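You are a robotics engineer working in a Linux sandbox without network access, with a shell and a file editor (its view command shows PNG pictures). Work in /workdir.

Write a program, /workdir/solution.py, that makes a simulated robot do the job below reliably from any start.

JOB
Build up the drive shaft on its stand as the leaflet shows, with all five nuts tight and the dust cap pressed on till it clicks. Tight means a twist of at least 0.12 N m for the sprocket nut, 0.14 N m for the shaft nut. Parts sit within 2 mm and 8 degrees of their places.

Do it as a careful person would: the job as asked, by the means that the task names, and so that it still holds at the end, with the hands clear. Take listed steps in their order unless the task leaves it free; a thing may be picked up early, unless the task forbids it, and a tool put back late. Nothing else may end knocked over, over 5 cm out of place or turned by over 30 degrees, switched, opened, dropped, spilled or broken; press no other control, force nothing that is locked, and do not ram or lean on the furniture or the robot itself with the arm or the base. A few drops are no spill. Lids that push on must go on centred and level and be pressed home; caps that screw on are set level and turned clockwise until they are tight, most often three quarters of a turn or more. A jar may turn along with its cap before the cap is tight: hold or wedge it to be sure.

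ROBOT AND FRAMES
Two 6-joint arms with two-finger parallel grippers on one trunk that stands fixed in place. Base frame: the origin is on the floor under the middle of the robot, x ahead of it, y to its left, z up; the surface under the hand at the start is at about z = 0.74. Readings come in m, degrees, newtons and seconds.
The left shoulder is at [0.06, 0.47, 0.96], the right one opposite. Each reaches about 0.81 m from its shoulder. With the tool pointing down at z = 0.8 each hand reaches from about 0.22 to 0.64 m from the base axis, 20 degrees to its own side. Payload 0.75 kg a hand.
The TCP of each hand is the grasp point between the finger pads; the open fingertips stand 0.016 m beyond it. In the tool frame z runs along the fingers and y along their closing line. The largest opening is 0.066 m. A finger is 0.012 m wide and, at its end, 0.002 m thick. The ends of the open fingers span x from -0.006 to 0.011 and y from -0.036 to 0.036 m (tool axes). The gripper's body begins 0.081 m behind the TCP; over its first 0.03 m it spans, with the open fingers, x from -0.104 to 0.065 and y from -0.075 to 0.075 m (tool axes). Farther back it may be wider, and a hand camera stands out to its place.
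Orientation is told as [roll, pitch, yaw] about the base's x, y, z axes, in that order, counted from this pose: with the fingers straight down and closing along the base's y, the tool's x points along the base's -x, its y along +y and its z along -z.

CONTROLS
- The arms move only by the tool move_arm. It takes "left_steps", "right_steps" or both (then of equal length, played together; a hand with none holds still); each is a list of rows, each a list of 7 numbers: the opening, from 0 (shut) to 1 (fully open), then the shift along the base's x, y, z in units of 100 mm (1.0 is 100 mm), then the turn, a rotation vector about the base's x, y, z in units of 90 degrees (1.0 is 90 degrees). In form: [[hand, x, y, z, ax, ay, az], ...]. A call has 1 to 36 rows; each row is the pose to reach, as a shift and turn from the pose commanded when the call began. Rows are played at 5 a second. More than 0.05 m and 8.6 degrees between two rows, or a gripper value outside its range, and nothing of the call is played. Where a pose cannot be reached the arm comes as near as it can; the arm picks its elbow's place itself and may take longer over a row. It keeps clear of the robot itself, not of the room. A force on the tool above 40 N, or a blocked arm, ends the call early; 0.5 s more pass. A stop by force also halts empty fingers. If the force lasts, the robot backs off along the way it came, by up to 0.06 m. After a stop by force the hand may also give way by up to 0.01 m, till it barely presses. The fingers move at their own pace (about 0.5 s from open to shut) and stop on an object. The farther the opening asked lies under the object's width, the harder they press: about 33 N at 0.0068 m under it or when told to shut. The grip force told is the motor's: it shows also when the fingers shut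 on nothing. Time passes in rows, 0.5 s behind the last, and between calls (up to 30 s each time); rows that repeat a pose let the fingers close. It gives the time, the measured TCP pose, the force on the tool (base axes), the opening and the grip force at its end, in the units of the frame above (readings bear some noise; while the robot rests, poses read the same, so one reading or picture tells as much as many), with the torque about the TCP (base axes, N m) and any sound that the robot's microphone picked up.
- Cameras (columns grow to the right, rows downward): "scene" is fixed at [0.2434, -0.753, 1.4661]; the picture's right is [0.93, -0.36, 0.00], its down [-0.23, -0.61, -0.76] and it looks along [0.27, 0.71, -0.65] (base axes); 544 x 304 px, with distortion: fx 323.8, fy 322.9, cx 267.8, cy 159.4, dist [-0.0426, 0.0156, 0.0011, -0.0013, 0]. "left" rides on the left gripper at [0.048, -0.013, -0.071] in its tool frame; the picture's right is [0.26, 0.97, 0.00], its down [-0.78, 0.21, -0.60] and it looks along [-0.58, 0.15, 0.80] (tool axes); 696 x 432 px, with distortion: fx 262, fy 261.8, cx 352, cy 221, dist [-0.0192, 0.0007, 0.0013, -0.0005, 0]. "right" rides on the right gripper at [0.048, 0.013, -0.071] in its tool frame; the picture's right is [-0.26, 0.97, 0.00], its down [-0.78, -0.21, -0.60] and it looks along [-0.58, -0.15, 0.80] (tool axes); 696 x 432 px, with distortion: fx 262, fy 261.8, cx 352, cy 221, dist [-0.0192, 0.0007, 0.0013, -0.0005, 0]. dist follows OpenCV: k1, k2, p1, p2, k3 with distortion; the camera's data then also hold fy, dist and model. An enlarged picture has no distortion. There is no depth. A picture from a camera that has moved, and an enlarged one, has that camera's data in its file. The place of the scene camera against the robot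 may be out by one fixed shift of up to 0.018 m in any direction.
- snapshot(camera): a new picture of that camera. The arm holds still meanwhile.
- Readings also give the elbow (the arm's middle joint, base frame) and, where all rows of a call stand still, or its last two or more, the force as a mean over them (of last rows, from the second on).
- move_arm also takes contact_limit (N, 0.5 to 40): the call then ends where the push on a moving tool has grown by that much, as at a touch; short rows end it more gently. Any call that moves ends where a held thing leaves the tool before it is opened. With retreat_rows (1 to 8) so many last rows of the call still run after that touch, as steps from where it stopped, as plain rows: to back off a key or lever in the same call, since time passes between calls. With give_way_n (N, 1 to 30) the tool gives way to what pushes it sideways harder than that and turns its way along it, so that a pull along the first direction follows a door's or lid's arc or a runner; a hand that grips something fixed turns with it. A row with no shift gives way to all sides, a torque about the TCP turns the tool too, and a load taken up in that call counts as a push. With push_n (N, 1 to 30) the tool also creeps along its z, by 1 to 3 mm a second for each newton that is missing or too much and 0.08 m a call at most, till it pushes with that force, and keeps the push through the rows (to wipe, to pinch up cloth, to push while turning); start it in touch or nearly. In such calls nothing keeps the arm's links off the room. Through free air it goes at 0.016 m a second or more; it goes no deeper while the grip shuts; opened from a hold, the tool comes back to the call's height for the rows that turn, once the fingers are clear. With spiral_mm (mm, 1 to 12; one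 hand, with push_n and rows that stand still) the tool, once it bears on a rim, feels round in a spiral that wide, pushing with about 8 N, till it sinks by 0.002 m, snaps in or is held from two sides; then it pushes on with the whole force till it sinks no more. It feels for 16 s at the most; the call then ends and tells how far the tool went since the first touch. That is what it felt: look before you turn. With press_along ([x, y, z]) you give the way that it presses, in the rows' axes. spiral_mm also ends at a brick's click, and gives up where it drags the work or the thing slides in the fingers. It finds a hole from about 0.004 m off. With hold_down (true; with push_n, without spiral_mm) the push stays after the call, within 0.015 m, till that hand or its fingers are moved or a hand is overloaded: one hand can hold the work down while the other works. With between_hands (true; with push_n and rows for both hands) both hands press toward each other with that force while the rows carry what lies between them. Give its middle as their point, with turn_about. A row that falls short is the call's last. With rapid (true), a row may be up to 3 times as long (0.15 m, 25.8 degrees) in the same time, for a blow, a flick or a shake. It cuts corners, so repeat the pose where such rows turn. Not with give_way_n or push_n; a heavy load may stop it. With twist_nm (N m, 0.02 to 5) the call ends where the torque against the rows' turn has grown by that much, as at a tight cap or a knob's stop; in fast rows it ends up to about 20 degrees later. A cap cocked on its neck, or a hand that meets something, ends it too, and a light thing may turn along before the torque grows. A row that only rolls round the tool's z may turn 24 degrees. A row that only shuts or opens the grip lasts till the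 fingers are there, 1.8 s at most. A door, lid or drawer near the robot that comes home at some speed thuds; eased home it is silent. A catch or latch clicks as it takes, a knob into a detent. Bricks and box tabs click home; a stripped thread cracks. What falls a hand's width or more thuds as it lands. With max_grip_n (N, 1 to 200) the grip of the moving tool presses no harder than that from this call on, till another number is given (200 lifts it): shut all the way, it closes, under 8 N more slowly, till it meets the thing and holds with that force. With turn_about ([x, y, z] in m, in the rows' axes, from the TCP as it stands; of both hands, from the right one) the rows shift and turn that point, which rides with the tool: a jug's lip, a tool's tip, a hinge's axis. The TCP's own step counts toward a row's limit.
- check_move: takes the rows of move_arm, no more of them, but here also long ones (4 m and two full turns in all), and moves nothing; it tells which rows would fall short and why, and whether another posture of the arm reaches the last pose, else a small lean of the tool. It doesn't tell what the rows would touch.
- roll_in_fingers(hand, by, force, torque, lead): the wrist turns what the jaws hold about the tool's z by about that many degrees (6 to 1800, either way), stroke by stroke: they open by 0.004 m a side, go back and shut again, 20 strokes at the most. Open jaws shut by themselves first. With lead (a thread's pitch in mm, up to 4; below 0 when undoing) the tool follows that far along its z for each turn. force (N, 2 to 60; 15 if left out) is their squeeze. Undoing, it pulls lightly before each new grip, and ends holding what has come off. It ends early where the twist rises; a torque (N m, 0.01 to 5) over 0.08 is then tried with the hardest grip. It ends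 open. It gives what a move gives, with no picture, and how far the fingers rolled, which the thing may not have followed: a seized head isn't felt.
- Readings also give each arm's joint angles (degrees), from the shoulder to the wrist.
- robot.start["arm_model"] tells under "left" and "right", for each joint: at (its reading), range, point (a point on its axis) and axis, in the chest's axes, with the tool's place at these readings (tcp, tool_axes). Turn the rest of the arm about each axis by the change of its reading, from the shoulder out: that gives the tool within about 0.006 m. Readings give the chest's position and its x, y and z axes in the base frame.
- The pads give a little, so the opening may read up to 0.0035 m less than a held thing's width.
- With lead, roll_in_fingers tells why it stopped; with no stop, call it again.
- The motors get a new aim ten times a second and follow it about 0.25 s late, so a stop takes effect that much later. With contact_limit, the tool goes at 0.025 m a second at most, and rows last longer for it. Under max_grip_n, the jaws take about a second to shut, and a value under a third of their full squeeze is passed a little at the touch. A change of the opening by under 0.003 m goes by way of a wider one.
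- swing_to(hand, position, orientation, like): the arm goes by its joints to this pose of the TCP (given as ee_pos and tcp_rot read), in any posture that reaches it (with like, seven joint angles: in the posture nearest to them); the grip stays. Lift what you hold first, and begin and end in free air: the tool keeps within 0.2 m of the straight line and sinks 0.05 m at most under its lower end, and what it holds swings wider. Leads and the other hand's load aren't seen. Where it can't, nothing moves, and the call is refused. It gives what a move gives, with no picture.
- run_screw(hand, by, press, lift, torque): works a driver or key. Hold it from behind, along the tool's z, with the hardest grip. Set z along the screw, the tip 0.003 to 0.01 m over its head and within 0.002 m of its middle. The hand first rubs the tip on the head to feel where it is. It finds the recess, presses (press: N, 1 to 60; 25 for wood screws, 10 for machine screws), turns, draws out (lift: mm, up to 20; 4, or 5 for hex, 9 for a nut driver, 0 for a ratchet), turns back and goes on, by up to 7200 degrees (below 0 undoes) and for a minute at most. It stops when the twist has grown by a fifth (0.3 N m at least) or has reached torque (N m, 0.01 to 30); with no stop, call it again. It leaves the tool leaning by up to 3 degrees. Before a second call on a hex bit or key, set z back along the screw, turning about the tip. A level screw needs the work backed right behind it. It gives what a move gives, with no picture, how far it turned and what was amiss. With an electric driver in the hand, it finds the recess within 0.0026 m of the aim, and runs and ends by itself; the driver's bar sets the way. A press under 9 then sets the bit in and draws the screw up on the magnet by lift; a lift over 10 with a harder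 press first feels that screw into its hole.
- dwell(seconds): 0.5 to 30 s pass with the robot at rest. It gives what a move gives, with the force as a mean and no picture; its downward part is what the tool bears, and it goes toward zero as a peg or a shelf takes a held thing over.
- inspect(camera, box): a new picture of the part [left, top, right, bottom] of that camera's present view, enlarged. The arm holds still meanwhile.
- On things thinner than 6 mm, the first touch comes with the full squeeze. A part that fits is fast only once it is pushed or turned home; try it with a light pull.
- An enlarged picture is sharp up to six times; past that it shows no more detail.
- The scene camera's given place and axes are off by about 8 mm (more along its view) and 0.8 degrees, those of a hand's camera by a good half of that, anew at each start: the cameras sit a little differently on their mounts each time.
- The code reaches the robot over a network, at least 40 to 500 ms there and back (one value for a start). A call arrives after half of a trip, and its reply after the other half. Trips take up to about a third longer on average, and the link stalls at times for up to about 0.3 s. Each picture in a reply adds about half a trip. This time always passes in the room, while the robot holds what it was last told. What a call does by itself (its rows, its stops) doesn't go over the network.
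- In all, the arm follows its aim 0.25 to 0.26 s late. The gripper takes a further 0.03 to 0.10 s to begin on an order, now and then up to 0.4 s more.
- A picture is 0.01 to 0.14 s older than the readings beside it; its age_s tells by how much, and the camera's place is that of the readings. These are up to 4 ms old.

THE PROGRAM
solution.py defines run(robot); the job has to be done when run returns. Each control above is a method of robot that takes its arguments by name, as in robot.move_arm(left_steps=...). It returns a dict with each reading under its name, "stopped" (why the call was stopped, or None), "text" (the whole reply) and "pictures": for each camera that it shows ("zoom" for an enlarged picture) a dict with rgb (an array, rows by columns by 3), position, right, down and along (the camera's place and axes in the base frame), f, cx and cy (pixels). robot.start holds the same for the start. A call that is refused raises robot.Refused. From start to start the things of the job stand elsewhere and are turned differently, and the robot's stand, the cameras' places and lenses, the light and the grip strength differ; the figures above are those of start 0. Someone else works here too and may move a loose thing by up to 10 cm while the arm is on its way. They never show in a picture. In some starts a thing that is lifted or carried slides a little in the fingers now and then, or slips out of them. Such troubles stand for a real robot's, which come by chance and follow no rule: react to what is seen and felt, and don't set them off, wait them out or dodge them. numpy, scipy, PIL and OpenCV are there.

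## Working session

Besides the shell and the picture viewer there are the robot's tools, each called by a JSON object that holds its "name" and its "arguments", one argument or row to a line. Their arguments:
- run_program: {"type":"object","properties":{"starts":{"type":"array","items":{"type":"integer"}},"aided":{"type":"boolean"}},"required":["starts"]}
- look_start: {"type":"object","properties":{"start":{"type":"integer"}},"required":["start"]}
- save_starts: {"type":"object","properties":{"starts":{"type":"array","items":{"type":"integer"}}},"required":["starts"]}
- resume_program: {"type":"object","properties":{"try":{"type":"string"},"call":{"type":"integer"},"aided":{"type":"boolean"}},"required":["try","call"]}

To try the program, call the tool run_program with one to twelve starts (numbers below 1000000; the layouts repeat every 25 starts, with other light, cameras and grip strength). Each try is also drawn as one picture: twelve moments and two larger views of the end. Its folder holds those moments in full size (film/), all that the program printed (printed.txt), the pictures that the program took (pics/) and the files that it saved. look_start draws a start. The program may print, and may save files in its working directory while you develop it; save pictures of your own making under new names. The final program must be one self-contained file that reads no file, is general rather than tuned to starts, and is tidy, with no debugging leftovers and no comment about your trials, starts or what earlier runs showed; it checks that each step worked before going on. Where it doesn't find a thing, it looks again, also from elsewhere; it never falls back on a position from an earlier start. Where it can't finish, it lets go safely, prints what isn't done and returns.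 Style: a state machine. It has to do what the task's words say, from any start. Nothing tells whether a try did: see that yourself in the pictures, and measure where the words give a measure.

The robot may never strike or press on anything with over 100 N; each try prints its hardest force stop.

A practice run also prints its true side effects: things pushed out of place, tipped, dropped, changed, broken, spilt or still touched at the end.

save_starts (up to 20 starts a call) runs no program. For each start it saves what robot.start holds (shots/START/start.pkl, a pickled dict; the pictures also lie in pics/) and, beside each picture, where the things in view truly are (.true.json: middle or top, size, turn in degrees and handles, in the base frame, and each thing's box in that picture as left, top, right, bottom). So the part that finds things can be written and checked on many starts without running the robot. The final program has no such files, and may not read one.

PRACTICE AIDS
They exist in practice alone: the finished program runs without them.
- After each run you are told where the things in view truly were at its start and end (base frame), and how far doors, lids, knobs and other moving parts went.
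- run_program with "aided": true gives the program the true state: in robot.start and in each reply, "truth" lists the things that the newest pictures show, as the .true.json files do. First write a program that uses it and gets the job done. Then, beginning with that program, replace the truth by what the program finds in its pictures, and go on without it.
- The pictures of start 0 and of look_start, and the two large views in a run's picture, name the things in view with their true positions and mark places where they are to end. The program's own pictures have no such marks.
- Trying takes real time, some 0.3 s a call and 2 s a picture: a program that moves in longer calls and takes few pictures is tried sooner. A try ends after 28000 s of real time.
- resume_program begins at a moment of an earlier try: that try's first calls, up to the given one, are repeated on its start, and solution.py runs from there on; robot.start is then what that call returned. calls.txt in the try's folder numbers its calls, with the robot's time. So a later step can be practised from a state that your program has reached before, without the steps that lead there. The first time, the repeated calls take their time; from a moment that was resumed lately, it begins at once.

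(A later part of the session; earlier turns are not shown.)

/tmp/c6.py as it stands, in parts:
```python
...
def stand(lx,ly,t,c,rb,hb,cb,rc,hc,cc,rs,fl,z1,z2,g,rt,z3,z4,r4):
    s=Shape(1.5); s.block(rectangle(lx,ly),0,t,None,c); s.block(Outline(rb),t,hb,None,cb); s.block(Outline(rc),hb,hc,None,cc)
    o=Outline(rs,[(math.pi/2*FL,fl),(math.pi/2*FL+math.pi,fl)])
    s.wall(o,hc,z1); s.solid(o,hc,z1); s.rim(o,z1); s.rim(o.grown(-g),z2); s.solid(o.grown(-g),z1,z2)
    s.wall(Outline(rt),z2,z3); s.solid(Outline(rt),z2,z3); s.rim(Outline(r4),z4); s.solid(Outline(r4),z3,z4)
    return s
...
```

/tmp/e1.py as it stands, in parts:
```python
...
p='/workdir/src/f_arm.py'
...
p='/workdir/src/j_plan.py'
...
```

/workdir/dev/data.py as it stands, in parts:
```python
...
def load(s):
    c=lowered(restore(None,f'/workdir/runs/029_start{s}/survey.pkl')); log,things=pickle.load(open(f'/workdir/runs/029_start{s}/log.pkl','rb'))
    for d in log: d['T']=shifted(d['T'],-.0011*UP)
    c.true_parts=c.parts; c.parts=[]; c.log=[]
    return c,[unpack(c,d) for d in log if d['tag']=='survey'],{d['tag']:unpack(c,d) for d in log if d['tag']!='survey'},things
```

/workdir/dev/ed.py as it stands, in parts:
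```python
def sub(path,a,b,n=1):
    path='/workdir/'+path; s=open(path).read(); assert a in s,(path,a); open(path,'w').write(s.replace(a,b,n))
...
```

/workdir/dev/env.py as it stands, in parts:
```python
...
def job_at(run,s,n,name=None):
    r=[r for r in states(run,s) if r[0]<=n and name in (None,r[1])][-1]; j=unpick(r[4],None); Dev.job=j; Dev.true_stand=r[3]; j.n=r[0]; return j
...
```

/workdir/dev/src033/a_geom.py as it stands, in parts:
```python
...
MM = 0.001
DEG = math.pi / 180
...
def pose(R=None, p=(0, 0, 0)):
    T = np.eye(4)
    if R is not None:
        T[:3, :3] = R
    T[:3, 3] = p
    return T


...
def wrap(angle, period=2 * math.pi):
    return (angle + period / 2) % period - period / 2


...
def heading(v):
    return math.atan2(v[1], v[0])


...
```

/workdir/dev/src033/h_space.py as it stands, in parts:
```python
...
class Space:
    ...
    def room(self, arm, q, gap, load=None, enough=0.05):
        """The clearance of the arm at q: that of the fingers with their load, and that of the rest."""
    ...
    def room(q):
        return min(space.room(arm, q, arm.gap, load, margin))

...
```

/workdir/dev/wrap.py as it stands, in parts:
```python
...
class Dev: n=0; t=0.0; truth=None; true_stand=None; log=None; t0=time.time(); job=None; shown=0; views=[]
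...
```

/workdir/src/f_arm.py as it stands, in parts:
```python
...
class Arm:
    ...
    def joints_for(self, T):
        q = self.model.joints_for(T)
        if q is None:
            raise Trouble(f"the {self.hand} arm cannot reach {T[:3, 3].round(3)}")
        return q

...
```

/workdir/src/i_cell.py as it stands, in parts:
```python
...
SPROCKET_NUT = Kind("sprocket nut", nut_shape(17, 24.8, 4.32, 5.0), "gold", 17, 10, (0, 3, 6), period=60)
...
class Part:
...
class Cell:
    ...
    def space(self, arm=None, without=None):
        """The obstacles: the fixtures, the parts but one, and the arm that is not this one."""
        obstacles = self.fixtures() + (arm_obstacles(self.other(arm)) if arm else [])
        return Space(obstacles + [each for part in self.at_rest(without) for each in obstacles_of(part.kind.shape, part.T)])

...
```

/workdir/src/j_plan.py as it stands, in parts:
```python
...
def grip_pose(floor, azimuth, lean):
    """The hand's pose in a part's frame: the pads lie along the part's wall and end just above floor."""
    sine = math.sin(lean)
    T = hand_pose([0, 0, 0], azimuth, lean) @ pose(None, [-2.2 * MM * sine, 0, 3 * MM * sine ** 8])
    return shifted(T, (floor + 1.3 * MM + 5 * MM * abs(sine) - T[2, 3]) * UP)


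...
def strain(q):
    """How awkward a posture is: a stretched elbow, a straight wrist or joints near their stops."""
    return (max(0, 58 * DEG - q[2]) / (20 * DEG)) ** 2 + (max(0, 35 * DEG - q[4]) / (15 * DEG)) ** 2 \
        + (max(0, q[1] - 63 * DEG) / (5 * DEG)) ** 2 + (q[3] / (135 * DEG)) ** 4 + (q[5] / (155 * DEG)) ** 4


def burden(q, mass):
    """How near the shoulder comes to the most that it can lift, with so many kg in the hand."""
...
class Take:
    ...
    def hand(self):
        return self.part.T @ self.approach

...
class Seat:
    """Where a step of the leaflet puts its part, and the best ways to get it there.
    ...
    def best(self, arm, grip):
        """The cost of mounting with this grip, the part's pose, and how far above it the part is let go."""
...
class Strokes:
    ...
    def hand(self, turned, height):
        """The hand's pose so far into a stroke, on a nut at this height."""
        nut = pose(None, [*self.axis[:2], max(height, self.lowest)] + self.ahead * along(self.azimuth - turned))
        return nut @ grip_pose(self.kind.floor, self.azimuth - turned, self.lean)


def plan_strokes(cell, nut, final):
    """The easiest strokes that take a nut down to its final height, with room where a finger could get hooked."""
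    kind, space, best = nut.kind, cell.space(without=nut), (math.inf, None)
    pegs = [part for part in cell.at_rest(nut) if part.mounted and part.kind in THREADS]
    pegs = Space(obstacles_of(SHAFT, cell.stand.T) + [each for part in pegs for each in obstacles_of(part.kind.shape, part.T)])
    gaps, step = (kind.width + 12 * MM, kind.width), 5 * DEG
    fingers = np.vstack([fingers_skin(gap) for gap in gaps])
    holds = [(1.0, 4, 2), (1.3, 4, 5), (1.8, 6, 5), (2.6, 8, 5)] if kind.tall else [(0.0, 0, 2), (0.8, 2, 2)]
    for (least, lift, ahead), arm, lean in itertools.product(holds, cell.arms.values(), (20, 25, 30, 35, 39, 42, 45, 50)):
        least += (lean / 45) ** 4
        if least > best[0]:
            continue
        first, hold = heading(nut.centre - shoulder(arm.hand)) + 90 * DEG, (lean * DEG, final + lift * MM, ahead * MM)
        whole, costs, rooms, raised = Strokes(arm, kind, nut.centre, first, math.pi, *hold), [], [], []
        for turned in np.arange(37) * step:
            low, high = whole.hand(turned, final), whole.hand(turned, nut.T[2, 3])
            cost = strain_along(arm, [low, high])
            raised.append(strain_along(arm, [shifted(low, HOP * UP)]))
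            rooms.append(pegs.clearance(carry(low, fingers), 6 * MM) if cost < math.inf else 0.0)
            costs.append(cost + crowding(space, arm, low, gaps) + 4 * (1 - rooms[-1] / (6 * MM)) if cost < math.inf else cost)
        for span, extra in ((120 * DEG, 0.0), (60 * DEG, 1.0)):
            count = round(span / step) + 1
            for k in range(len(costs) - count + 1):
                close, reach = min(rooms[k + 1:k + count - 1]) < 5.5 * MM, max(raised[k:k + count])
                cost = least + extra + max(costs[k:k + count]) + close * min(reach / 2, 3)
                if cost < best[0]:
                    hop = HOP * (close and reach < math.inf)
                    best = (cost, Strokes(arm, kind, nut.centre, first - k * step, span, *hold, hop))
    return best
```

View /tmp/m.png

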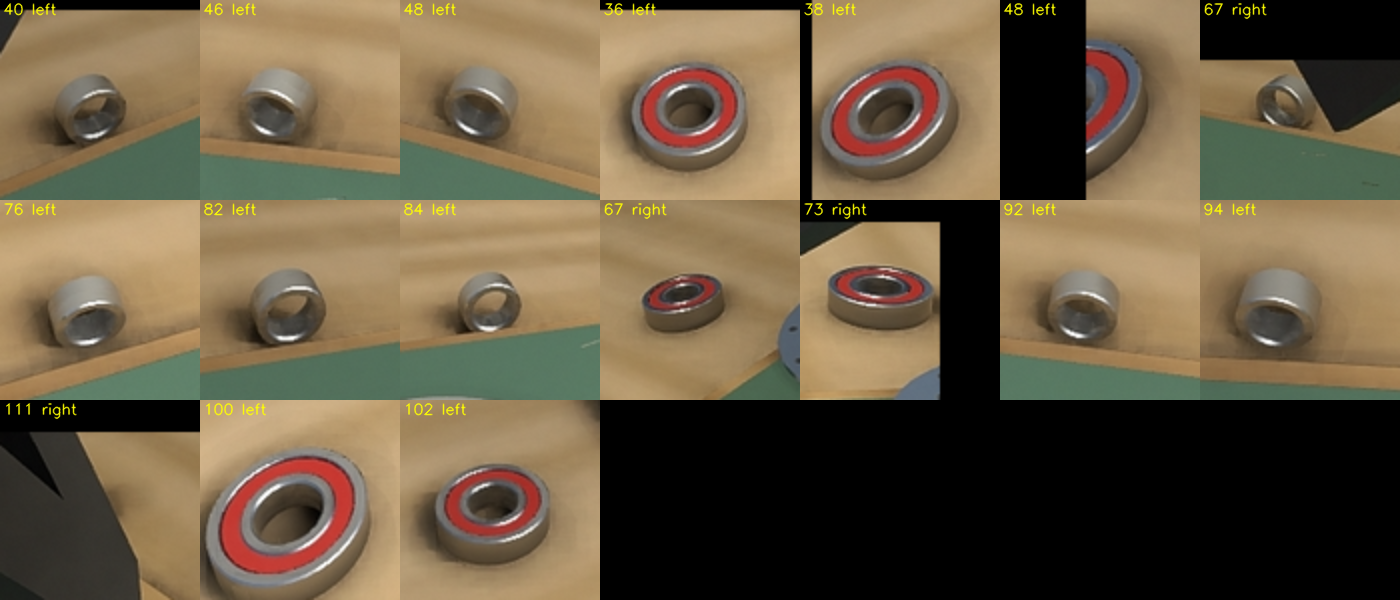

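```bash
cd /workdir; ls shots | sort -n | tr '\n' ' '; ls shots/$(ls shots | head -1) shots/$(ls shots | head -1)/pics; python3 - <<'E'
import glob,json,numpy as np,os
for s in sorted(map(int,os.listdir('/workdir/shots'))):
    T={}
    for f in glob.glob(f'/workdir/shots/{s}/**/*.true.json',recursive=True):
        d=json.load(open(f)); d=d['things'] if isinstance(d,dict) else d
        for t in d: T[(t['name'],tuple(np.round(t['centre'],3)))]=t
    w=[t['centre'] for t in T.values() if 'washer' in t['name']]
    if not w: print(s,'no washer'); continue
    st=np.array([w[0][0]+.16,w[0][1]+.17,.751])
    odd=[f"{t['name']} {np.round((np.array(t['centre'])-st)*1e3).astype(int).tolist()} t{t['tilt']}" for t in T.values() if abs(t['centre'][1]-st[1])>0.375 or t['centre'][0]-st[0]>0.14 or (t['tilt']>60 and t['tilt']<120)]
    print(s,st[:2].round(3),len(T),'; '.join(odd))
E
```

```text
0 1 2 3 4 5 6 7 8 9 10 11 shots/0:
pics
start.pkl

shots/0/pics:
000_left.json
000_left.png
000_left.true.json
000_right.json
000_right.png
000_right.true.json
000_scene.json
000_scene.png
000_scene.true.json
0 [0.5   0.011] 16 brake disc [43, 376, 5] t8; sprocket nut [-87, -407, 1] t0
1 [0.5   0.111] 16 ball bearing [144, 52, 1] t20; sprocket nut [141, -51, 1] t0
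2 [0.5   0.011] 16 ball bearing [-126, 406, -5] t0; blue sprocket hub [-60, -415, 0] t0
3 [ 0.5   -0.039] 16 sprocket nut [-109, -382, -2] t91; sprocket nut [-234, -330, -2] t91
4 [ 0.5   -0.039] 16 long spacer [-87, 380, 2] t90
5 [0.5   0.011] 16 sprocket nut [154, -89, -2] t91; sprocket nut [-158, -384, 1] t0
6 [0.5   0.011] 16 red disc hub [145, 88, 8] t13; sprocket nut [-107, -400, 1] t0
7 [0.55  0.061] 16 long spacer [160, 177, 1] t90; chain sprocket [-15, -401, 3] t6
8 [0.55  0.111] 16 
9 [0.5   0.011] 16 blue sprocket hub [143, -83, 9] t11; sprocket nut [-90, -394, 1] t0
10 [0.5   0.011] 16 brake disc [51, 379, 5] t8; long spacer [-239, 65, 1] t90; shaft nut [-85, -404, -6] t0
11 [0.5   0.011] 16 ball bearing [-64, 397, -5] t0; chain sprocket [46, -376, 5] t9; sprocket nut [-82, -392, 1] t0
```

```bash
cd /workdir; cat src/n_hands.py src/p_screw.py; cat runs/039_start*/log.txt | awk '$3=="found"{for(i=4;i<=NF;i++) if($i ~ /^0\.[0-9][0-9]$/){print $i; break}}' | sort | uniq -c | head -20 | tr '\n' ' '
```

```text
# ----------------------------------------------------------------------------
# Taking a part, holding it and putting it down on the mat
# ----------------------------------------------------------------------------

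class Lost(Trouble):
    """A part is not where it was thought to be."""

    def __init__(self, part, fallen):
        super().__init__(f"the {part.kind.name} is not where it was")
        self.part, self.fallen = part, fallen


def grips(arm, kind):
    return kind.width - 4 * MM < arm.gap < kind.width_at(0.0) + 1.2 * MM


def confirm_take(cell, take):
    """Goes over the part and looks at it; tells whether it lies as the take was planned for."""
    arm, part, was = take.arm, take.part, take.part.T
    planned = take.crowding(cell.space(), lenient=True)
    cell.travel(arm, drawn_back(take.hand), take.gaps[0])
    view = arm.look(part.centre, part.kind.radius + 14 * MM)
    T, score = refit(cell, part, view)
    note("seen", score, difference(T @ part.kind.middle, was @ part.kind.middle) * U, judge(cell, part.kind, T))  # dev
    show("seen", view, part.kind, T, score)  # dev
    if score < SEEN:
        raise Lost(part, False)
    part.T = T
    change = difference(T @ part.kind.middle, was @ part.kind.middle)
    return norm(change[:3]) < 4.5 * MM and norm(change[3:]) < 9 * DEG \
        and take.crowding(cell.space(), lenient=True) < planned + 1.5


def close_on(arm, part, hand, grip):
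    """Brings the open fingers to their place at a part and closes them."""
    over = drawn_back(hand, min(carry(part.T, part.kind.skin)[:, 2].max() - hand[2, 3] + 8 * MM, 25 * MM))
    if arm.descend(over):
        note("over", difference(arm.T, over) * U)  # dev
        arm.settle(over, (1.5, 1.5, 3.0))
        arm.move(drawn_back(hand, 1 * MM), learn=False)
    note("down", difference(arm.T, hand) * U, arm.force)  # dev
    if arm.above(hand) > 5.5 * MM:
        raise Trouble(f"the fingers do not get down beside the {part.kind.name}")
    arm.settle(hand, (1.0, 2.0, 1.2))
    note("settled", difference(arm.T, hand) * U)  # dev
    arm.set_gap(part.kind.width - 12 * MM)
    note("closed", arm.gap * 1e3, arm.squeeze, difference(arm.T, hand) * U)  # dev
    if not grips(arm, part.kind):
        raise Trouble(f"the fingers have missed the {part.kind.name}")
    arm.held, arm.hold, arm.strength, part.mounted = part, inv(grip), arm.squeeze, False


def take_up(cell, take):
    arm, hand = take.arm, take.hand
    close_on(arm, take.part, hand, take.grip)
    arm.move(drawn_back(hand))
    measure_hold(cell, arm, *[inv(take.approach)] * (take.width > take.part.kind.width_at(0.0)))


def measure_hold(cell, arm, *guesses):
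    """Looks how the held part sits in the fingers; tells whether it was seen there."""
    kind = arm.held.kind
    if not grips(arm, kind):
        raise Trouble(f"the {kind.name} has slipped from the fingers")
    view = arm.look((arm.T @ arm.hold @ kind.middle)[:3, 3], kind.radius + 14 * MM)
    hand = view.frame.T
    T = hand @ arm.hold
    more = [turned_about(shifted(T, slid * MM * hand[:3, 2]), hand[:3, 3], swung * DEG * hand[:3, 1])
            for slid, swung in ((3, 0), (0, -13), (0, 13), (7, 0), (4, -25), (4, 25))]
    found, score = best_fit(kind, [T, *(hand @ hold for hold in guesses)], more, view, [],
                            1.8 * MM, 4 * DEG, None, kind.hexagonal)
    note("hold", score, difference(inv(hand) @ found @ kind.middle, arm.hold @ kind.middle) * U, arm.gap * 1e3, judge(cell, kind, found))  # dev
    show("hold", view, kind, found, score)  # dev
    if score > SEEN:
        arm.hold = inv(hand) @ (unspun(found, T) if kind.hexagonal else found)
    return score > SEEN


def place_on_mat(cell, arm, seat):
    """Where the held part can be put down as it sits in the fingers: its pose when let go, and at rest."""
    part, space = arm.held, cell.space()
    take = Take(arm, part, np.eye(4), inv(arm.hold), arm.gap + 1 * MM, 4 * MM)
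    options = [(cost + effort + 4 * lying, poses) for lying in (False, True)[:1 + part.kind.tall]
               for cost, spot in free_spots(cell, part, arm, seat) for effort, poses in stagings(space, take, spot, lying)]
    if not options:
        raise Trouble(f"there is no place to put the {part.kind.name} down")
    return min(options, key=lambda option: option[0])[1]


def put_down(cell, arm, seat, poses=None):
    """Leaves the held part on the mat, in the planned poses if the way it sits in the fingers allows."""
    def feasible():
        hand, gaps = poses[0] @ inv(arm.hold), (arm.gap + 9 * MM, arm.gap)
        return strain_along(arm, [hand, drawn_back(hand)], True) \
            + crowding(cell.space(), arm, shifted(hand, MM * UP), gaps, True) < math.inf

    part = arm.held
    poses = poses if poses and feasible() else place_on_mat(cell, arm, seat)
    cell.travel(arm, drawn_back(poses[0] @ inv(arm.hold)))
    measure_hold(cell, arm)
    if not feasible():
        raise Trouble(f"the {part.kind.name} has shifted in the fingers")
    hand = poses[0] @ inv(arm.hold)
    if arm.descend(shifted(hand, 5 * MM * UP)):
        arm.move(hand, learn=False)
    note("set", difference(arm.T, hand) * U, arm.force)  # dev
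    if arm.above(hand) > 14 * MM:
        raise Trouble(f"the {part.kind.name} does not get down to the mat")
    part.T, part.shunned, part.vetted = shifted(poses[1], (arm.T - hand)[:3, 3] * [1, 1, 0]), [], True
    arm.held = None
    arm.set_gap(arm.gap + 11 * MM)
    arm.move(drawn_back(hand))


# ----------------------------------------------------------------------------
# Running a nut down. It is tight when, twice in a row, it resists the jaws
# ----------------------------------------------------------------------------

WRENCH_SQUEEZE, WEDGED, DOWN = 24.0, 1.0 * MM, 1.5 * MM
RISING, TIGHT, STIFF = 0.08, 0.18, 0.25


class Wrench:
    """A hand that turns one nut stroke by stroke."""

    def __init__(self, cell, nut, final):
        self.cell, self.nut, self.final, self.pitch = cell, nut, final, THREADS[nut.kind]
        self.strokes = plan_strokes(cell, nut, final)[1]
        if self.strokes is None:
            raise Trouble(f"no arm can turn the {nut.kind.name}")
        self.arm, self.span = self.strokes.arm, self.strokes.span
        self.wide = nut.kind.width + 12 * MM
        self.shut = nut.kind.width - 6.8 * MM * WRENCH_SQUEEZE / self.arm.strength
        self.at, self.frictions, self.twists = self.span / 2, [], [0.0]
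        note("wrench", self.arm.hand, self.strokes.lean / DEG, self.span / DEG, (self.strokes.lowest - final) * 1e3, self.strokes.ahead * 1e3, self.shut * 1e3, self.strokes.hop * 1e3)  # dev

    def hand(self, turned):
        return self.strokes.hand(turned, self.nut.T[2, 3])

    def turns_left(self):
        return (self.nut.T[2, 3] - self.final) / self.pitch

    def come_near(self):
        self.cell.travel(self.arm, withdrawn(self.hand(self.at), 0.6 * APPROACH), self.wide)
        self.look()
        if not self.arm.descend(self.hand(self.at)):
            raise Trouble(f"the jaws do not get down beside the {self.nut.kind.name}")

    def look(self):
        self.arm.set_gap(self.wide)
        measure_mounted(self.cell, self.arm, self.nut, (-2, 2, -4, 4))
        self.strokes.axis = self.nut.centre

    def square(self):
        """How far into a stroke the jaws are square to the nut's flats."""
        return (self.strokes.azimuth - heading(self.nut.T[:, 0]) - 30 * DEG + 4 * DEG) % (60 * DEG) - 4 * DEG

    def swing_back(self, to):
        """Opens the jaws, takes them back along the stroke and sees to it that they stand true there."""
        arm, turns = self.arm, self.at + (to - self.at) * eased(abs(to - self.at) / (20 * DEG))
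        way = [self.hand(turned) for turned in turns]
        if self.strokes.hop and abs(to - self.at) > 5 * DEG:
            height = max(self.strokes.lowest + self.strokes.hop, self.nut.T[2, 3])
            way = [self.strokes.hand(turned, height) for turned in (self.at, self.at, *turns)] + way[-1:]
        arm.follow([arm.joints_for(T) for T in way], False, gap=self.wide, rapid=True)
        self.at = to
        note("back", to / DEG, difference(arm.T, self.hand(to)) * U)  # dev
        if norm((arm.T - self.hand(to))[:3, 3]) > 10 * MM:
            raise Trouble(f"a finger has caught beside the {self.nut.kind.name}")
        arm.learn()
        arm.settle(self.hand(to), (1.8, 2.5, 1.5), 1.2 * DEG)

    def swing_on(self, to, rapid=False):
        """Turns the nut; in a rapid stroke the jaws close first."""
        path = []
        for turned in self.at + (to - self.at) * eased((to - self.at) / ((24 if rapid else 12) * DEG)):
            sunk = min(self.pitch * (turned - self.at) / (2 * math.pi), max(self.nut.T[2, 3] - self.final, 0))
            self.nut.T = shifted(self.nut.T, -sunk * UP) @ pose(turn_z(self.at - turned))
            self.at = turned
            path.append(self.arm.joints_for(self.hand(turned)))
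        self.arm.follow(path, False, gap=self.shut if rapid else None, rapid=rapid)

    def on_nut(self):
        return self.nut.kind.width - 2.2 * MM < self.arm.gap < self.nut.kind.width_at(0.0) + WEDGED

    def spin_down(self, turns):
        """Quick strokes, for no more than so many turns and while the jaws meet the nut squarely."""
        arm, left, start = self.arm, 2 * math.pi * turns, self.square()
        while left >= self.span - start:
            self.swing_back(start)
            self.swing_on(self.span, rapid=True)
            note("spin", left / DEG, arm.gap * 1e3, arm.squeeze, arm.torque[2], difference(arm.T, self.hand(self.at))[:3] * 1e3)  # dev
            if not self.on_nut() or arm.gap > self.nut.kind.width + WEDGED:
                return
            self.frictions.append((self.at, arm.torque[2]))
            left, start = left - (self.span - start), 0.0

    def twist(self):
        """The torque on the nut: what is read beyond the joints' friction, which earlier strokes have shown."""
        turned, torques = np.array(self.frictions).T
        here = torques[np.abs(turned - self.at) < 8 * DEG]
        return self.arm.torque[2] - max(np.median(torques), here.min() if len(here) else 0.0)

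    def tighten(self):
        """Short steps for about a turn, while the jaws meet the nut squarely; tells whether it resisted them."""
        arm, turned, start, widest = self.arm, 0.0, self.square(), math.inf
        while turned < 2 * math.pi:
            self.swing_back(start)
            arm.set_gap(self.shut)
            note("grip", start / DEG, arm.gap * 1e3, arm.squeeze, arm.torque[2], difference(arm.T, self.hand(self.at))[:3] * 1e3)  # dev
            if not self.on_nut() or arm.gap > widest:
                break
            least, widest, readings = arm.gap, min(widest, arm.gap + 0.7 * MM), []
            self.frictions.append((-math.pi, max(-arm.torque[2], 0.05)))
            while self.at < self.span - DEG:
                step = (6 if self.nut.resisted or self.twists[-1] > RISING else 15) * DEG
                self.swing_on(self.at + step if self.at + 1.3 * step < self.span else self.span)
                self.twists.append(self.twist())
                note("step", self.at / DEG, arm.gap * 1e3, arm.squeeze, arm.torque[2], self.twists[-1], difference(arm.T, self.hand(self.at))[:3] * 1e3)  # dev
                if self.twists[-1] > STIFF or arm.gap > least + WEDGED or not self.on_nut():
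                    return True
                if turned + self.at - start > 35 * DEG:
                    self.nut.resisted.clear()
                least = min(least, arm.gap)
                readings.append((self.at, arm.torque[2]))
            self.frictions += readings
            turned, start = turned + self.span - start, 0.0
        return False


def screw_down(cell, nut, final):
    """Runs a started nut down and makes it tight."""
    wrench = Wrench(cell, nut, final)
    wrench.come_near()
    counted = wrench.turns_left()
    for _ in range(16):
        if nut.T[2, 3] > final + DOWN:
            nut.resisted.clear()
        if len(nut.resisted) >= (2 if max(nut.resisted, default=0) > TIGHT else 4):
            return back_off(wrench.arm)
        seen = wrench.turns_left()
        left = seen if seen > counted + 1 else min(seen, counted)
        if left > 1.05 and not nut.resisted:
            wrench.spin_down(min(left - 0.6, 3.05))
        else:
            try:
                if wrench.tighten():
                    nut.resisted.append(max(wrench.twists[-4:]))
            except Stopped:
                nut.resisted.append(max(wrench.twists[-4:]))
                raise
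        counted = wrench.turns_left() - seen + left
        wrench.look()
        note("round", np.array(nut.resisted) * 100, seen, counted, wrench.turns_left())  # dev
    raise Trouble(f"the {nut.kind.name} does not get tight")
      1 0.32       1 0.43       1 0.44       1 0.46       4 0.47       2 0.48       2 0.49       1 0.50       3 0.51       6 0.52       8 0.53       9 0.54      12 0.55      13 0.56      20 0.57      16 0.58      15 0.59      11 0.60      12 0.61       6 0.62 
```

```bash
cd /workdir; cat src/o_mount.py; grep -E " (TROUBLE|plan |strokes)" runs/039_start16/log.txt | sed 's/ @.*//; s/ real.*//' | grep -v "==" | cut -c1-130 | head -24
```

```text
# ----------------------------------------------------------------------------
# Mounting a part on the stand
# ----------------------------------------------------------------------------

# What is tried in turn when a part stalls: a shift toward the shoulder and one aside (mm), and a twist (degrees)
NUDGES = [(0.7, 0, 0), (1.6, 0, 3), (0.7, 1.2, -3), (0.7, -1.2, 6), (-0.7, 0, -6)]


class Caught(Trouble):
    """A part has come to rest on an edge above its seat."""


def fit_group(view, group, hiding, centre, shift, spins):
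    """Fits shapes that move as one and stay level (shape, pose, matched): the agreement and their displacement."""
    results = []
    for spin in spins:
        frame = Frame(pose(None, centre), shift, 0.1 * DEG, 6 * DEG, 0.7 * MM)
        frame.T = frame.T @ pose(turn_z(spin * DEG))
        bodies = [Body(shape, frame, shifted(T, -centre), matched) for shape, T, matched in group] + hiding
        fit([view], bodies, np.geomspace(2 * shift, 0.6 * MM, 7))
        marks = np.array([agreement([view], body, bodies, 0.3 * MM) for body in bodies if body.matched])
        results.append((marks.prod(1).sum() / (marks[:, 1].sum() + 5), frame.T @ pose(None, -centre)))
    return max(results, key=lambda result: result[0])


def move_stand(cell, shift, spin, parts):
    """Notes that the stand has slid, and that these parts have turned about its axis."""
    for part in cell.parts:
        if part.mounted:
            part.T = shifted(turned_about(part.T, cell.stand.point(0), spin * UP * (part in parts)), shift)
    cell.stand.T = shifted(cell.stand.T, shift)


def sight_stack(cell, arm, view, part):
    """Fits a view to the shaft and all that is on it but one part; tells whether they were seen.

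    A small shift is put down to the arm, a large one to the stand, and a turn to the play of the hub.
    """
    def fitted(matched, start, doubt, spins):
        group = [(SHAFT, start @ cell.stand.T, not hub)] \
            + [(each.kind.shape, start @ each.T, each in matched) for each in stack if each is not part]
        mark, further = fit_group(view, group, hiding, centre, doubt, spins)
        note("stack", mark, (carry(further, centre) - centre) * 1e3, heading(further[:, 0]) / DEG)  # dev
        return mark, further @ start

    stack, hub = [each for each in cell.parts if each.mounted], hub_under(cell, part.kind)
    sprocket, centre = cell.mounted(SPROCKET), hub.centre if hub else cell.stand.point(0.16)
    marks = [hub, sprocket] if hub else [each for each in stack if not each.kind.period]
    hiding = [Body(part.kind.shape, Frame(arm.T @ arm.hold if arm.held else part.T), None, False, 1.5 * MM)]
    for doubt in (1.5 * MM, 5 * MM):
        score, moved = fitted(marks, np.eye(4), doubt, (0, -5, 5) if hub else (0,))
        show("stack", view, hub.kind if hub else part.kind, moved @ hub.T if hub else hiding[0].T, score + 0.1)  # dev
        if score > SEEN and abs(moved[2, 3]) < 3.5 * MM:
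            break
    else:
        return False
    if sprocket:
        score, finer = fitted([hub], moved, 0.5 * MM, (0,))
        moved = finer if score > RECOGNISED else moved
    shift = carry(moved, centre) - centre
    slid = shift * [1, 1, 0] * (norm(shift[:2]) > 3 * MM)
    move_stand(cell, slid, heading(moved[:, 0]),
               [each for each in stack if each is hub or each.kind in (SPROCKET, SPROCKET_NUT)])
    arm.correct(shift - slid)
    view.frame.T = arm.T
    return True


def sight_seat(cell, arm, seat, part):
    view = arm.look(seat.T[:3, 3] + (seat.mouth + 6 * MM * (not seat.hub)) * UP, (50 if seat.hub else 35) * MM)
    return sight_stack(cell, arm, view, part)


def refit_stand(cell, view):
    """How the stand has moved by this view, and how well the view bears that out."""
    stand, best = cell.stand, (0.0, np.eye(4))
    group = [(PLATE, stand.T, True), (SHAFT, stand.T, False)] \
        + [(part.kind.shape, part.T, False) for part in cell.parts if part.mounted]
    hiding = [Body(part.kind.shape, Frame(part.T), None, False) for part in cell.at_rest() if not part.mounted]
    spotted = spot_plate(view, range(-60, 61, 6)) @ inv(stand.T)
    for start, shift, spins in ((np.eye(4), 2 * MM, (0,)), (np.eye(4), 12 * MM, (0, -10, 10)), (spotted, 8 * MM, (0, -8, 8))):
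        score, further = fit_group(view, [(shape, start @ T, matched) for shape, T, matched in group], hiding,
                                   carry(start, stand.point(0)), shift, spins)
        best = max(best, (score, further @ start), key=lambda result: result[0])
    return best


def find_stand_again(cell, arm):
    """Looks at the stand from the side and notes whether it has moved."""
    stand, space = cell.stand, cell.space()
    for gauging in GAUGING:
        T = gauging_pose(arm, stand, *gauging)
        q = arm.model.joints_for(T)
        if q is None or min(space.room(arm, q, arm.gap)) < 0.03:
            continue
        cell.travel(arm, T)
        score, moved = refit_stand(cell, arm.look(stand.point(0.07), 0.125))
        shift, spin = (carry(moved, stand.point(0)) - stand.point(0)) * [1, 1, 0], heading(moved[:, 0])
        note("stand again", score, shift * 1e3, spin / DEG)  # dev
        if score > SEEN:
            if norm(shift) > 3.5 * MM or abs(spin) > 2.5 * DEG:
                move_stand(cell, shift, spin, [part for part in cell.parts if part.mounted])
                stand.T = stand.T @ pose(turn_z(spin))
            return


def biased(arm, hand, inward, aside=0.0):
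    """The hand's pose shifted by so many mm. A part that bears outward on the shaft locks as it is pushed down."""
    way = unit((shoulder(arm.hand) - hand[:3, 3]) * [1, 1, 0])
    return shifted(hand, (inward * way + aside * np.cross(UP, way)) * MM)


def bring_over(arm, seat, T):
    """Takes the held part down to just above where its way to T gets narrow."""
    guide = biased(arm, T @ inv(arm.hold), *NUDGES[0][:2])
    for height in (seat.rise, seat.mouth) if seat.rise > seat.mouth + 10 * MM else (seat.mouth,):
        over = shifted(guide, (height + 4.5 * MM) * UP)
        if not arm.descend(over):
            raise Caught(f"the {seat.kind.name} has struck the shaft")
        note("free", difference(arm.T, over) * U)  # dev
        arm.settle(over, (1.5, 1.5, 2.5))


def lower(arm, seat, T, drop):
    """Works the held part down to drop above T, step by step; returns the hand's pose at T as it ends up turned."""
    goal, stalls = T @ inv(arm.hold), 0
    while arm.above(goal) > drop + 2 * MM:
        height, (inward, aside, twist) = arm.above(goal), NUDGES[stalls]
        near = height > seat.mouth - 10 * MM
        if near and seat.keyed:
            goal = turned_about(T @ inv(arm.hold), T[:3, 3], twist * DEG * UP)
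        step = min(max(height - seat.mouth + 5 * MM, 6.5 * MM) if near else 20 * MM,
                   height - drop + (0.5 if drop else 2.5) * MM)
        made = -arm.thread(biased(arm, goal, inward, aside), -step, 6)
        note("lower", stalls, (height - seat.mouth) * 1e3, step * 1e3, made * 1e3, (height - made - drop) * 1e3, difference(arm.T, goal)[:2] * 1e3, arm.force)  # dev
        if made < min(1.5 * MM, step / 2):
            if height - made < min(drop + 3.5 * MM, seat.mouth - 1.2 * MM):
                break
            stalls += 1
            if stalls == len(NUDGES):
                raise Caught(f"the {seat.kind.name} sticks on its way down")
    return goal


def lift_off(cell, arm):
    """Works the held part up and off the shaft; tells whether it came free."""
    guide, stalls = biased(arm, arm.T, -NUDGES[0][0]), 0
    while stalls < 3 and (arm.T @ arm.hold)[2, 3] < cell.stand.point(SHAFT_TIP + 4 * MM)[2]:
        made = arm.thread(guide, 14 * MM, 6)
        note("lift", made * 1e3, arm.force)  # dev
        stalls += made < 2 * MM
    return stalls < 3


def start_thread(arm, seat, goal):
    """Presses the held nut lightly onto its thread and gives it its first turn."""
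    pressed = shifted(goal, -6 * MM * UP)
    arm.move(pressed, 0.004, learn=False)
    note("pressed", difference(arm.T, goal) * U, arm.force)  # dev
    if arm.above(goal) > 2.3 * MM:
        raise Caught(f"the {seat.kind.name} does not meet its thread")
    arm.held.mounted, arm.held = True, None
    turns = [turned_about(pressed, seat.T[:3, 3], -share * seat.twist * UP) for share in eased(seat.twist / (7 * DEG))]
    arm.follow([arm.joints_for(T) for T in turns], learn=False)
    note("turned", difference(arm.T, turns[-1]) * U, arm.force, arm.torque)  # dev
    arm.move(arm.T, learn=False)


def press_cap(arm, goal):
    """Pushes the held cap home; it tells that it is there by its click."""
    for force in (6, 10, 14, 19):
        if not clicked(arm):
            arm.push(force, goal)
            note("push", force, difference(arm.T, goal) * U, arm.force, arm.sounds)  # dev
    arm.push(0, arm.T)
    if not clicked(arm):
        raise Caught("the dust cap does not click")


def clicked(arm):
    """Whether the last thing heard of the cap was that it went home."""
    words = [word for sound in arm.sounds for word in sound.replace(",", " ").split() if word in ("snap", "click", "pop")]
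    return bool(words) and words[-1] != "pop"


def let_go(arm, kind):
    arm.held = None
    arm.set_gap(kind.width + (11 if kind.hexagonal else 8) * MM)
    back_off(arm)


def leave_below(arm):
    """Sets the held part down on whatever is below it."""
    guide = arm.T
    while arm.thread(guide, -10 * MM, 3) < -3 * MM and arm.T[2, 3] > TABLE_TOP:
        pass
    let_go(arm, arm.held.kind)


def back_off(arm):
    """Draws the open fingers away from what they were at."""
    for by in (APPROACH, 0.6 * APPROACH, 0.3 * APPROACH):
        if arm.model.joints_for(withdrawn(arm.T, by)) is not None:
            return arm.move(withdrawn(arm.T, by))


def measure_mounted(cell, arm, part, rises=(), doubt=1 * MM):
    """Looks at a part on the stand and notes its pose; rises are other heights (mm) at which it may sit."""
    kind, on_wheel = part.kind, cell.mounted(SPROCKET) not in (None, part)
    view = arm.look(part.centre, max(kind.radius + 14 * MM, 40 * MM * on_wheel))
    if on_wheel:
        sight_stack(cell, arm, view, part)
    T = part.T
    found, score = best_fit(kind, [T], [shifted(T, rise * MM * UP) for rise in rises], view, cell.scenery(without=part),
                            doubt, 2.5 * DEG, 1.5 * MM, bool(kind.period))
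    found, aside = unspun(found, T, kind.alike), norm((found - T)[:2, 3])
    note("mounted", score, difference(found, T) * U, (found[2, 3] - MAT_TOP) * 1e3, judge(cell, kind, found))  # dev
    show("mounted", view, kind, found, score)  # dev
    if score < SEEN or aside > 3.5 * doubt:
        raise Trouble(f"the {kind.name} is not seen on its seat")
    part.T = found if kind is SPROCKET_NUT or aside > 3.5 * MM else pose(found[:3, :3], [*T[:2, 3], found[2, 3]])
121 225s plan ball bearing 1.39 left 50.00 [530.5 335.8 757.0] None
156 296s plan short spacer 1.30 left 45.00 [540.2 233.1 757.0] None
181 344s plan red disc hub 1.79 left 50.00 [409.1 244.8 762.0] None
210 410s plan brake disc 2.61 left 50.00 [676.1 292.1 758.5] None
237 458s plan clamp plate 1.48 right 50.00 [445.6 93.5 756.9] None
268 517s plan long spacer 1.34 left 50.00 [440.3 352.0 762.0] None
292 568s plan ball bearing 1.02 left 45.00 [487.8 5.5 757.0] None
317 614s plan short spacer 3.74 left 50.00 [376.1 -13.4 752.5] None
344 663s plan blue sprocket hub 1.64 right 50.00 [650.7 -147.7 762.0] None
370 711s plan chain sprocket 4.80 right 30.00 [595.6 -397.2 751.7] [441.5 38.5 751.0]
384 743s plan chain sprocket 1.80 left 50.00 [442.5 37.8 758.5] None
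406 787s plan shaft nut 3.89 right 15.00 [396.2 -306.2 755.8] [411.4 8.6 751.0]
420 845s plan shaft washer 17.23 right 30.00 [441.3 -161.2 760.5] [481.4 -1.6 751.0]
434 900s plan shaft washer 22.64 left 15.00 [483.3 -2.9 752.5] [572.6 298.0 751.0]
446 952s TROUBLE Trouble the fingers have missed the shaft washer
447 954s plan shaft washer 23.36 right 15.00 [482.9 -2.1 752.5] [481.4 -1.6 751.0]
463 1013s plan shaft washer 22.37 left 15.00 [481.7 -0.8 752.5] [572.6 298.0 751.0]
477 1072s plan shaft nut 3.70 right 15.00 [412.4 9.4 755.8] [411.4 8.6 751.0]
491 1128s plan shaft nut 3.70 right 15.00 [410.5 8.0 755.8] [411.4 8.6 751.0]
508 1181s plan shaft nut 3.70 right 15.00 [413.2 9.5 755.8] [411.4 8.6 751.0]
525 1235s plan shaft nut 3.70 right 15.00 [411.3 9.0 755.8] [411.4 8.6 751.0]
539 1285s plan shaft nut 3.70 right 15.00 [411.8 9.0 755.8] [411.4 8.6 751.0]
555 1338s plan shaft nut 3.70 right 15.00 [412.3 7.6 755.8] [411.4 8.6 751.0]
571 1390s plan shaft nut 3.70 right 15.00 [410.6 8.0 755.8] [411.4 8.6 751.0]
```

```bash
cd /workdir; cat > dev/t28.py <<'E'
exec(open('/workdir/dev/env.py').read())
j=job_at('039',16,406,'plan'); cell=j.cell
print(cell.stand.T[:3,3]*1e3, heading(cell.stand.T[:,0])/DEG, Dev.true_stand, [(p.kind.name,p.centre*1e3,round(p.T[2,2],2)) for p in cell.parts if not p.mounted])
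for stud in (0,90,180,270):
  seat=Seat(cell,SPROCKET_NUT,142,stud)
  print('stud',stud,seat.T[:3,3]*1e3)
  for arm in cell.arms.values():
    for lift in (0,3,6):
        row=[]
        for lean in (35,40,45,50,55,60,65,70):
            c,T,d=seat.best(arm,grip_pose(SPROCKET_NUT.floor+lift*MM,0,lean*DEG)); row.append('%d:%.1f@%d'%(lean,c,wrap(heading(T[:,0]),2*math.pi)/DEG) if c<math.inf else '-')
        print('  ',arm.hand,lift,*row)
  nut=Part(SPROCKET_NUT,seat.T); nut.mounted=True; cell.parts.append(nut)
  c,s=plan_strokes(cell,nut,seat.final); cell.parts.pop()
  print('  strokes',c,s and (s.arm.hand,s.lean/DEG,s.azimuth/DEG,s.span/DEG,(s.lowest-seat.final)*1e3,s.ahead,s.hop))
E
OMP_NUM_THREADS=1 python3 dev/t28.py
```

```text
[601.4   7.9 751. ] -0.23608954417417866 None [('dust cap', array([377.6, 120. , 755.9]), np.float64(0.9)), ('shaft washer', array([ 441.3, -161.2,  760.5]), np.float64(1.0)), ('sprocket nut', array([ 656.6, -254.6,  763.4]), np.float64(1.0)), ('sprocket nut', array([ 471.7, -361.8,  752.4]), np.float64(1.0)), ('sprocket nut', array([ 403.4, -263.1,  763.4]), np.float64(1.0)), ('sprocket nut', array([435.9, -62.4, 763.4]), np.float64(1.0)), ('shaft nut', array([ 396.2, -306.2,  755.8]), np.float64(1.0))]
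stud 0 [639.4   7.  900.5]
   left 0 - - - - - - - -
   left 3 - - - - - - - -
   left 6 - - - - 55:1.2@-21 60:1.8@-11 - -
   right 0 - - - - - - - -
   right 3 - - - - - - - -
   right 6 - - - - 55:2.8@58 - - -
  strokes inf None
stud 90 [602.2  45.9 900.5]
   left 0 35:1.7@-21 40:0.4@-21 45:0.1@-21 50:0.5@-31 55:1.5@8 60:2.6@-51 65:1.9@-51 70:2.0@-51
   left 3 35:1.8@-21 40:0.5@-21 45:0.1@-21 50:0.4@-31 55:1.5@8 60:2.7@-51 65:1.9@-51 70:2.0@-51
   left 6 35:2.0@-21 40:0.5@-21 45:0.1@-21 50:0.4@-31 55:1.6@8 60:2.7@-51 65:1.8@-51 70:2.0@-51
   right 0 - - - - - - - -
   right 3 - - - - - - - -
   right 6 - - - - - 60:1.7@58 - -
  strokes 3.3258732591360705 ('left', 45.0, -8.034102220826396, 59.99999999999999, 4.0000000000000036, 0.002, 0.0)
stud 180 [563.4   8.7 900.5]
   left 0 35:1.5@-21 40:0.4@-21 45:0.0@-21 50:0.6@-21 55:1.4@-51 60:1.9@8 65:2.3@8 70:2.4@8
   left 3 35:1.6@-21 40:0.4@-21 45:0.0@-21 50:0.6@-21 55:1.4@-51 60:1.8@8 65:2.3@8 70:2.4@8
   left 6 35:1.7@-21 40:0.4@-21 45:0.0@-21 50:0.5@-21 55:1.3@-51 60:1.8@8 65:2.3@8 70:2.4@8
   right 0 - 40:1.0@58 45:0.3@58 50:0.5@48 55:1.7@38 - - -
   right 3 - 40:1.0@58 45:0.3@58 50:0.5@48 55:1.6@38 - - -
   right 6 - 40:1.1@58 45:0.3@58 50:0.4@48 55:1.6@38 - - -
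  strokes 3.1751424836191964 ('left', 45.0, -12.5019286908113, 59.99999999999999, 4.0000000000000036, 0.002, 0.0)
stud 270 [600.6 -30.1 900.5]
   left 0 - - - - - - - -
   left 3 - - - - - - - -
   left 6 - - - - 55:1.0@-21 - - -
   right 0 - 40:1.2@58 45:0.3@58 50:0.4@58 55:1.8@78 - - 70:2.7@28
   right 3 - 40:1.3@58 45:0.3@58 50:0.4@58 55:1.7@78 60:3.1@28 - 70:2.7@28
   right 6 - 40:1.3@58 45:0.3@58 50:0.4@58 55:1.7@78 60:3.2@28 - 70:2.7@28
  strokes 3.7863970022164732 ('right', 45.0, 69.13507612687783, 59.99999999999999, 4.0000000000000036, 0.002, 0.0)
```

```bash
cd /workdir; cat dev/ed.py; python3 - <<'E'
exec(open('/workdir/dev/ed.py').read())
sub('src/j_plan.py',"(20, 25, 30, 35, 39, 42, 45, 50)):","(20, 25, 30, 35, 39, 42, 45, 50, 53, 56, 60, 64)):")
E
cat > dev/t29.py <<'E'
exec(open('/workdir/dev/env.py').read())
j=job_at('039',16,406,'plan'); cell=j.cell
for stud in (0,180,90,270):
  seat=Seat(cell,SPROCKET_NUT,142,stud)
  nut=Part(SPROCKET_NUT,seat.T); nut.mounted=True; cell.parts.append(nut)
  cell.parts.remove(next(p for p in cell.parts if p.kind is SPROCKET_NUT and not p.mounted))
  t=time.time(); c,s=plan_strokes(cell,nut,seat.final)
  print(stud,'strokes',c,s and (s.arm.hand,s.lean/DEG,s.azimuth/DEG,s.span/DEG,(s.lowest-seat.final)*1e3,s.ahead,s.hop),time.time()-t)
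  if s:
    sp=cell.space(without=nut)
    for turned in np.linspace(0,s.span,7):
        out=[]
        for h in (seat.final,seat.T[2,3]):
            T=s.hand(turned,h); q=s.arm.joints_for(T); out+= [q/DEG, '%.1f %.1f'%(strain(q),burden(q,0)), '%.1f %.1f'%tuple(np.array(sp.room(s.arm,q,29*MM))*1e3)]
        print('    ',round(turned/DEG),*out)
  nut.T=pose(nut.T[:3,:3],[*nut.T[:2,3],seat.final])
E
OMP_NUM_THREADS=1 python3 dev/t29.py; cat dev/mock.py
```

```text
def sub(path,a,b,n=1):
    path='/workdir/'+path; s=open(path).read(); assert a in s,(path,a); open(path,'w').write(s.replace(a,b,n))
def between(path,a,b,new):
    path='/workdir/'+path; s=open(path).read(); i=s.index(a); j=s.index(b,i) if b else len(s); open(path,'w').write(s[:i]+new+s[j:])
0 strokes inf None 0.7702281475067139
180 strokes 3.1751424836191964 ('left', 45.0, -12.5019286908113, 59.99999999999999, 4.0000000000000036, 0.002, 0.0) 1.2754709720611572
     0 [-50.2  48.6  50.5  36.1  49.4 -53.2] 0.2 0.0 11.8 50.0 [-50.2  48.5  50.1  35.9  49.8 -52.8] 0.2 0.0 13.7 50.0
     10 [-47.9  45.   57.3  29.5  40.3 -40.9] 0.0 0.0 11.3 50.0 [-47.9  44.8  57.   29.2  40.8 -40.5] 0.0 0.0 13.7 50.0
     20 [-45.4  42.9  61.2  17.8  33.9 -22.9] 0.0 0.0 9.5 50.0 [-45.4  42.7  60.9  17.6  34.4 -22.7] 0.0 0.0 11.9 50.0
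     30 [-42.7  42.2  62.5   1.4  31.5   0. ] 0.1 0.0 7.5 50.0 [-42.7  42.   62.2   1.4  32.    0. ] 0.0 0.0 9.9 50.0
     40 [-40.   42.8  61.3 -15.1  33.8  23. ] 0.0 0.0 5.7 50.0 [-40.   42.6  61.  -14.8  34.3  22.8] 0.0 0.0 8.2 50.0
     50 [-37.4  44.8  57.5 -26.9  40.1  41.1] 0.0 0.0 4.0 50.0 [-37.4  44.7  57.2 -26.6  40.6  40.7] 0.0 0.0 7.2 50.0
     60 [-35.2  48.4  50.8 -33.6  49.1  53.6] 0.1 0.0 3.3 50.0 [-35.2  48.3  50.4 -33.4  49.6  53.2] 0.2 0.0 6.8 50.0
90 strokes 3.3258732591360705 ('left', 45.0, -8.034102220826396, 59.99999999999999, 4.0000000000000036, 0.002, 0.0) 0.9353194236755371
     0 [-45.6  50.3  47.3  35.3  50.6 -52. ] 0.3 0.0 3.3 41.5 [-45.6  50.1  46.9  35.1  51.  -51.6] 0.3 0.0 6.8 44.1
     10 [-43.4  46.4  54.6  28.7  41.4 -39.9] 0.0 0.0 3.3 47.4 [-43.4  46.2  54.3  28.5  41.9 -39.5] 0.0 0.0 6.8 49.7
     20 [-40.9  44.2  58.7  17.3  35.  -22.3] 0.0 0.0 3.8 50.0 [-40.9  44.   58.4  17.1  35.5 -22. ] 0.0 0.0 7.1 50.0
     30 [-38.2  43.5  60.    1.4  32.6   0. ] 0.0 0.0 5.3 50.0 [-38.2  43.3  59.7   1.4  33.2   0. ] 0.0 0.0 8.0 50.0
     40 [-35.5  44.2  58.8 -14.6  34.9  22.4] 0.0 0.0 7.2 50.0 [-35.5  44.   58.5 -14.4  35.4  22.2] 0.0 0.0 9.6 50.0
     50 [-33.   46.3  54.8 -26.1  41.2  40.1] 0.0 0.0 9.1 50.0 [-33.   46.1  54.5 -25.9  41.7  39.8] 0.0 0.0 11.6 50.0
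     60 [-30.8  50.1  47.6 -32.9  50.3  52.4] 0.3 0.0 11.0 50.0 [-30.8  50.   47.2 -32.6  50.8  52. ] 0.3 0.0 13.5 50.0
270 strokes 3.7863970022164732 ('right', 45.0, 69.13507612687783, 59.99999999999999, 4.0000000000000036, 0.002, 0.0) 1.2303693294525146
     0 [ 31.6  53.5  41.   34.1  51.7 -53.2] 0.7 0.0 11.6 50.0 [ 31.6  53.4  40.5  33.9  52.2 -52.8] 0.8 0.0 13.7 50.0
     10 [ 33.8  49.1  49.4  27.5  42.2 -41.5] 0.2 0.0 9.9 50.0 [ 33.8  49.   49.   27.3  42.7 -41.2] 0.2 0.0 12.2 50.0
     20 [ 36.3  46.8  53.9  16.4  35.9 -24.6] 0.0 0.0 7.8 50.0 [ 36.3  46.6  53.5  16.2  36.4 -24.3] 0.1 0.0 10.2 50.0
     30 [38.9 46.  55.3  1.4 33.5 -3.3] 0.0 0.0 6.0 50.0 [38.9 45.8 55.   1.4 34.1 -3.3] 0.0 0.0 8.5 50.0
     40 [ 41.6  46.8  53.9 -13.6  35.9  17.9] 0.0 0.0 4.2 50.0 [ 41.6  46.6  53.6 -13.4  36.4  17.6] 0.0 0.0 7.3 50.0
     50 [ 44.   49.1  49.5 -24.7  42.2  34.8] 0.2 0.0 3.4 49.9 [ 44.1  49.   49.1 -24.4  42.7  34.5] 0.2 0.0 6.8 50.0
     60 [ 46.2  53.5  41.1 -31.3  51.6  46.5] 0.7 0.0 3.3 43.2 [ 46.2  53.4  40.6 -31.   52.1  46.1] 0.8 0.0 6.8 45.7
# runs the whole state machine on a kinematic stand-in, with the picture fits replaced by the expected answer
import sys,os,glob,pickle
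for f in sorted(glob.glob('/workdir/src/[a-z]_*.py')): exec(compile(open(f).read(),f,'exec'))
exec(compile(open('/workdir/dev/wrap.py').read(),'wrap','exec'))
KINDS={s[0].name:s[0] for s in LEAFLET}
S=int(sys.argv[1]); os.makedirs(f'/tmp/mock{S}',exist_ok=True); os.chdir(f'/tmp/mock{S}')
for f in glob.glob('*'): os.remove(f)
D=pickle.load(open(f'/workdir/runs/029_start{S}/survey.pkl','rb'))
class Fake:
    class Refused(Exception): pass
    def __init__(s):
        s.start=pickle.load(open('/workdir/shots/0/start.pkl','rb')); s.q={h:read_joints(s.start,h) for h in SIDES}; s.aim={h:read_hand(s.start,h)@inv(TCP_TO_HAND) for h in SIDES}; s.gap={h:.066 for h in SIDES}; s.t=0; s.sq={h:0 for h in SIDES}
    def reply(s,**k):
        r=dict(stopped=None,text='',time_s=s.t,**k)
        for h in SIDES:
            T=chain(h,s.q[h])[0]@inv(TCP_TO_HAND); side=-SIDES[h]
            r.update({h+'_ee_pos':T[:3,3],h+'_tcp_rot':Rotation.from_matrix(T[:3,:3]@TOOL_DOWN).as_euler('xyz',degrees=True),h+'_joint angles':np.insert(s.q[h]/DEG*[side,1,1,side,1,side],2,0),h+'_finger_gap':s.gap[h],h+'_grasp_force':s.sq[h],h+'_ft_force':[0,0,0],h+'_wrist_torque':[0,0,0]})
        return r
    def move_arm(s,rapid=False,**k):
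        (h,rows),=k.items(); h=h[:-6]; o=s.aim[h]; last=np.zeros(6); assert 0<len(rows)<=36; job=Dev.job; extra={}
        for r in rows:
            assert 0<=r[0]<=1 and all(type(x) in (float,np.float64) for x in r)
            T=nudged(o,np.array(r[1:])/([10]*3+[2/math.pi]*3)); d=difference(T,s.aim[h]); assert norm(d[:3])<.05*(3 if rapid else 1) and norm(d[3:])<8.6*DEG*(3 if rapid else 1),d
            s.aim[h]=T; q=solve_joints(h,T@TCP_TO_HAND)
            if q is None: note('MOCK unreachable row')
            else:
                if np.abs(q-s.q[h]).max()>35*DEG: note('MOCK jump',(q-s.q[h])/DEG)
                s.q[h]=np.clip(s.q[h],q-STICKING,q+STICKING)
            s.t+=.2
        s.t+=.8; gap=rows[-1][0]*.066; a=job.cell.arms[h]; H=a.model.hand_at(s.q[h])
        p=a.held or min(job.cell.parts,key=lambda p:norm(p.centre-H[:3,3]),default=None)
        s.gap[h],s.sq[h]=gap,0
        if p and (a.held or norm(p.centre-H[:3,3])<.025) and gap<p.kind.width:
            s.gap[h],s.sq[h]=p.kind.width-.001,30
            if p.kind in THREADS and p.mounted and p.T[2,3]<job.seat.final+1e-5:
                s.tight=getattr(s,'tight',0)+1; s.gap[h]+=.002*(s.tight%4==0)
            if p.kind is CAP and (H@a.hold)[2,3]<job.seat.final-.002: extra['heard']='snap'
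        return s.reply(**extra)
    def picture(s,h):
        T=chain(h,s.q[h])[0]@nominal_mount(h); s.t+=.3
        return dict(s.start['pictures'][h],position=T[:3,3],right=T[:3,0],down=T[:3,1],along=T[:3,2])
    def snapshot(s,camera): return dict(pictures={camera:s.picture(camera)})
    def inspect(s,camera,box): return dict(pictures={'zoom':s.picture(camera)})
def sight(self,view,doubt,guess=None):
    self.T=shifted(D['stand'],(MAT_TOP-D['stand'][2,3])*UP); view.arm.model=ArmModel(view.arm.hand,D['arms'][view.arm.hand][1]); return True
Stand.sight=sight
def find_parts(c,views,spots,fallen=False):
    if not c.parts: c.parts=[Part(KINDS[n],levelled(c,KINDS[n],shifted(T,-.0011*UP))) for n,T in pickle.load(open(f'/workdir/dev/found{S}.pkl','rb'))]
    else: c.parts+=[Part(p.kind,p.T) for p in c.doubted[-1:]]
real_fit=fit
def fit(views,bodies,reaches,ties=()): real_fit(views,bodies,reaches[:0])
def agreement(views,body,bodies,tolerance=0): return .7,100
_fs=fit_shape
def fit_shape(kind,T,*a): _fs(kind,T,*a); return T,.7
def fit_group(view,group,*a): return .7,np.eye(4)
if len(sys.argv)>2: exec(sys.argv[2])
run(Fake())
```

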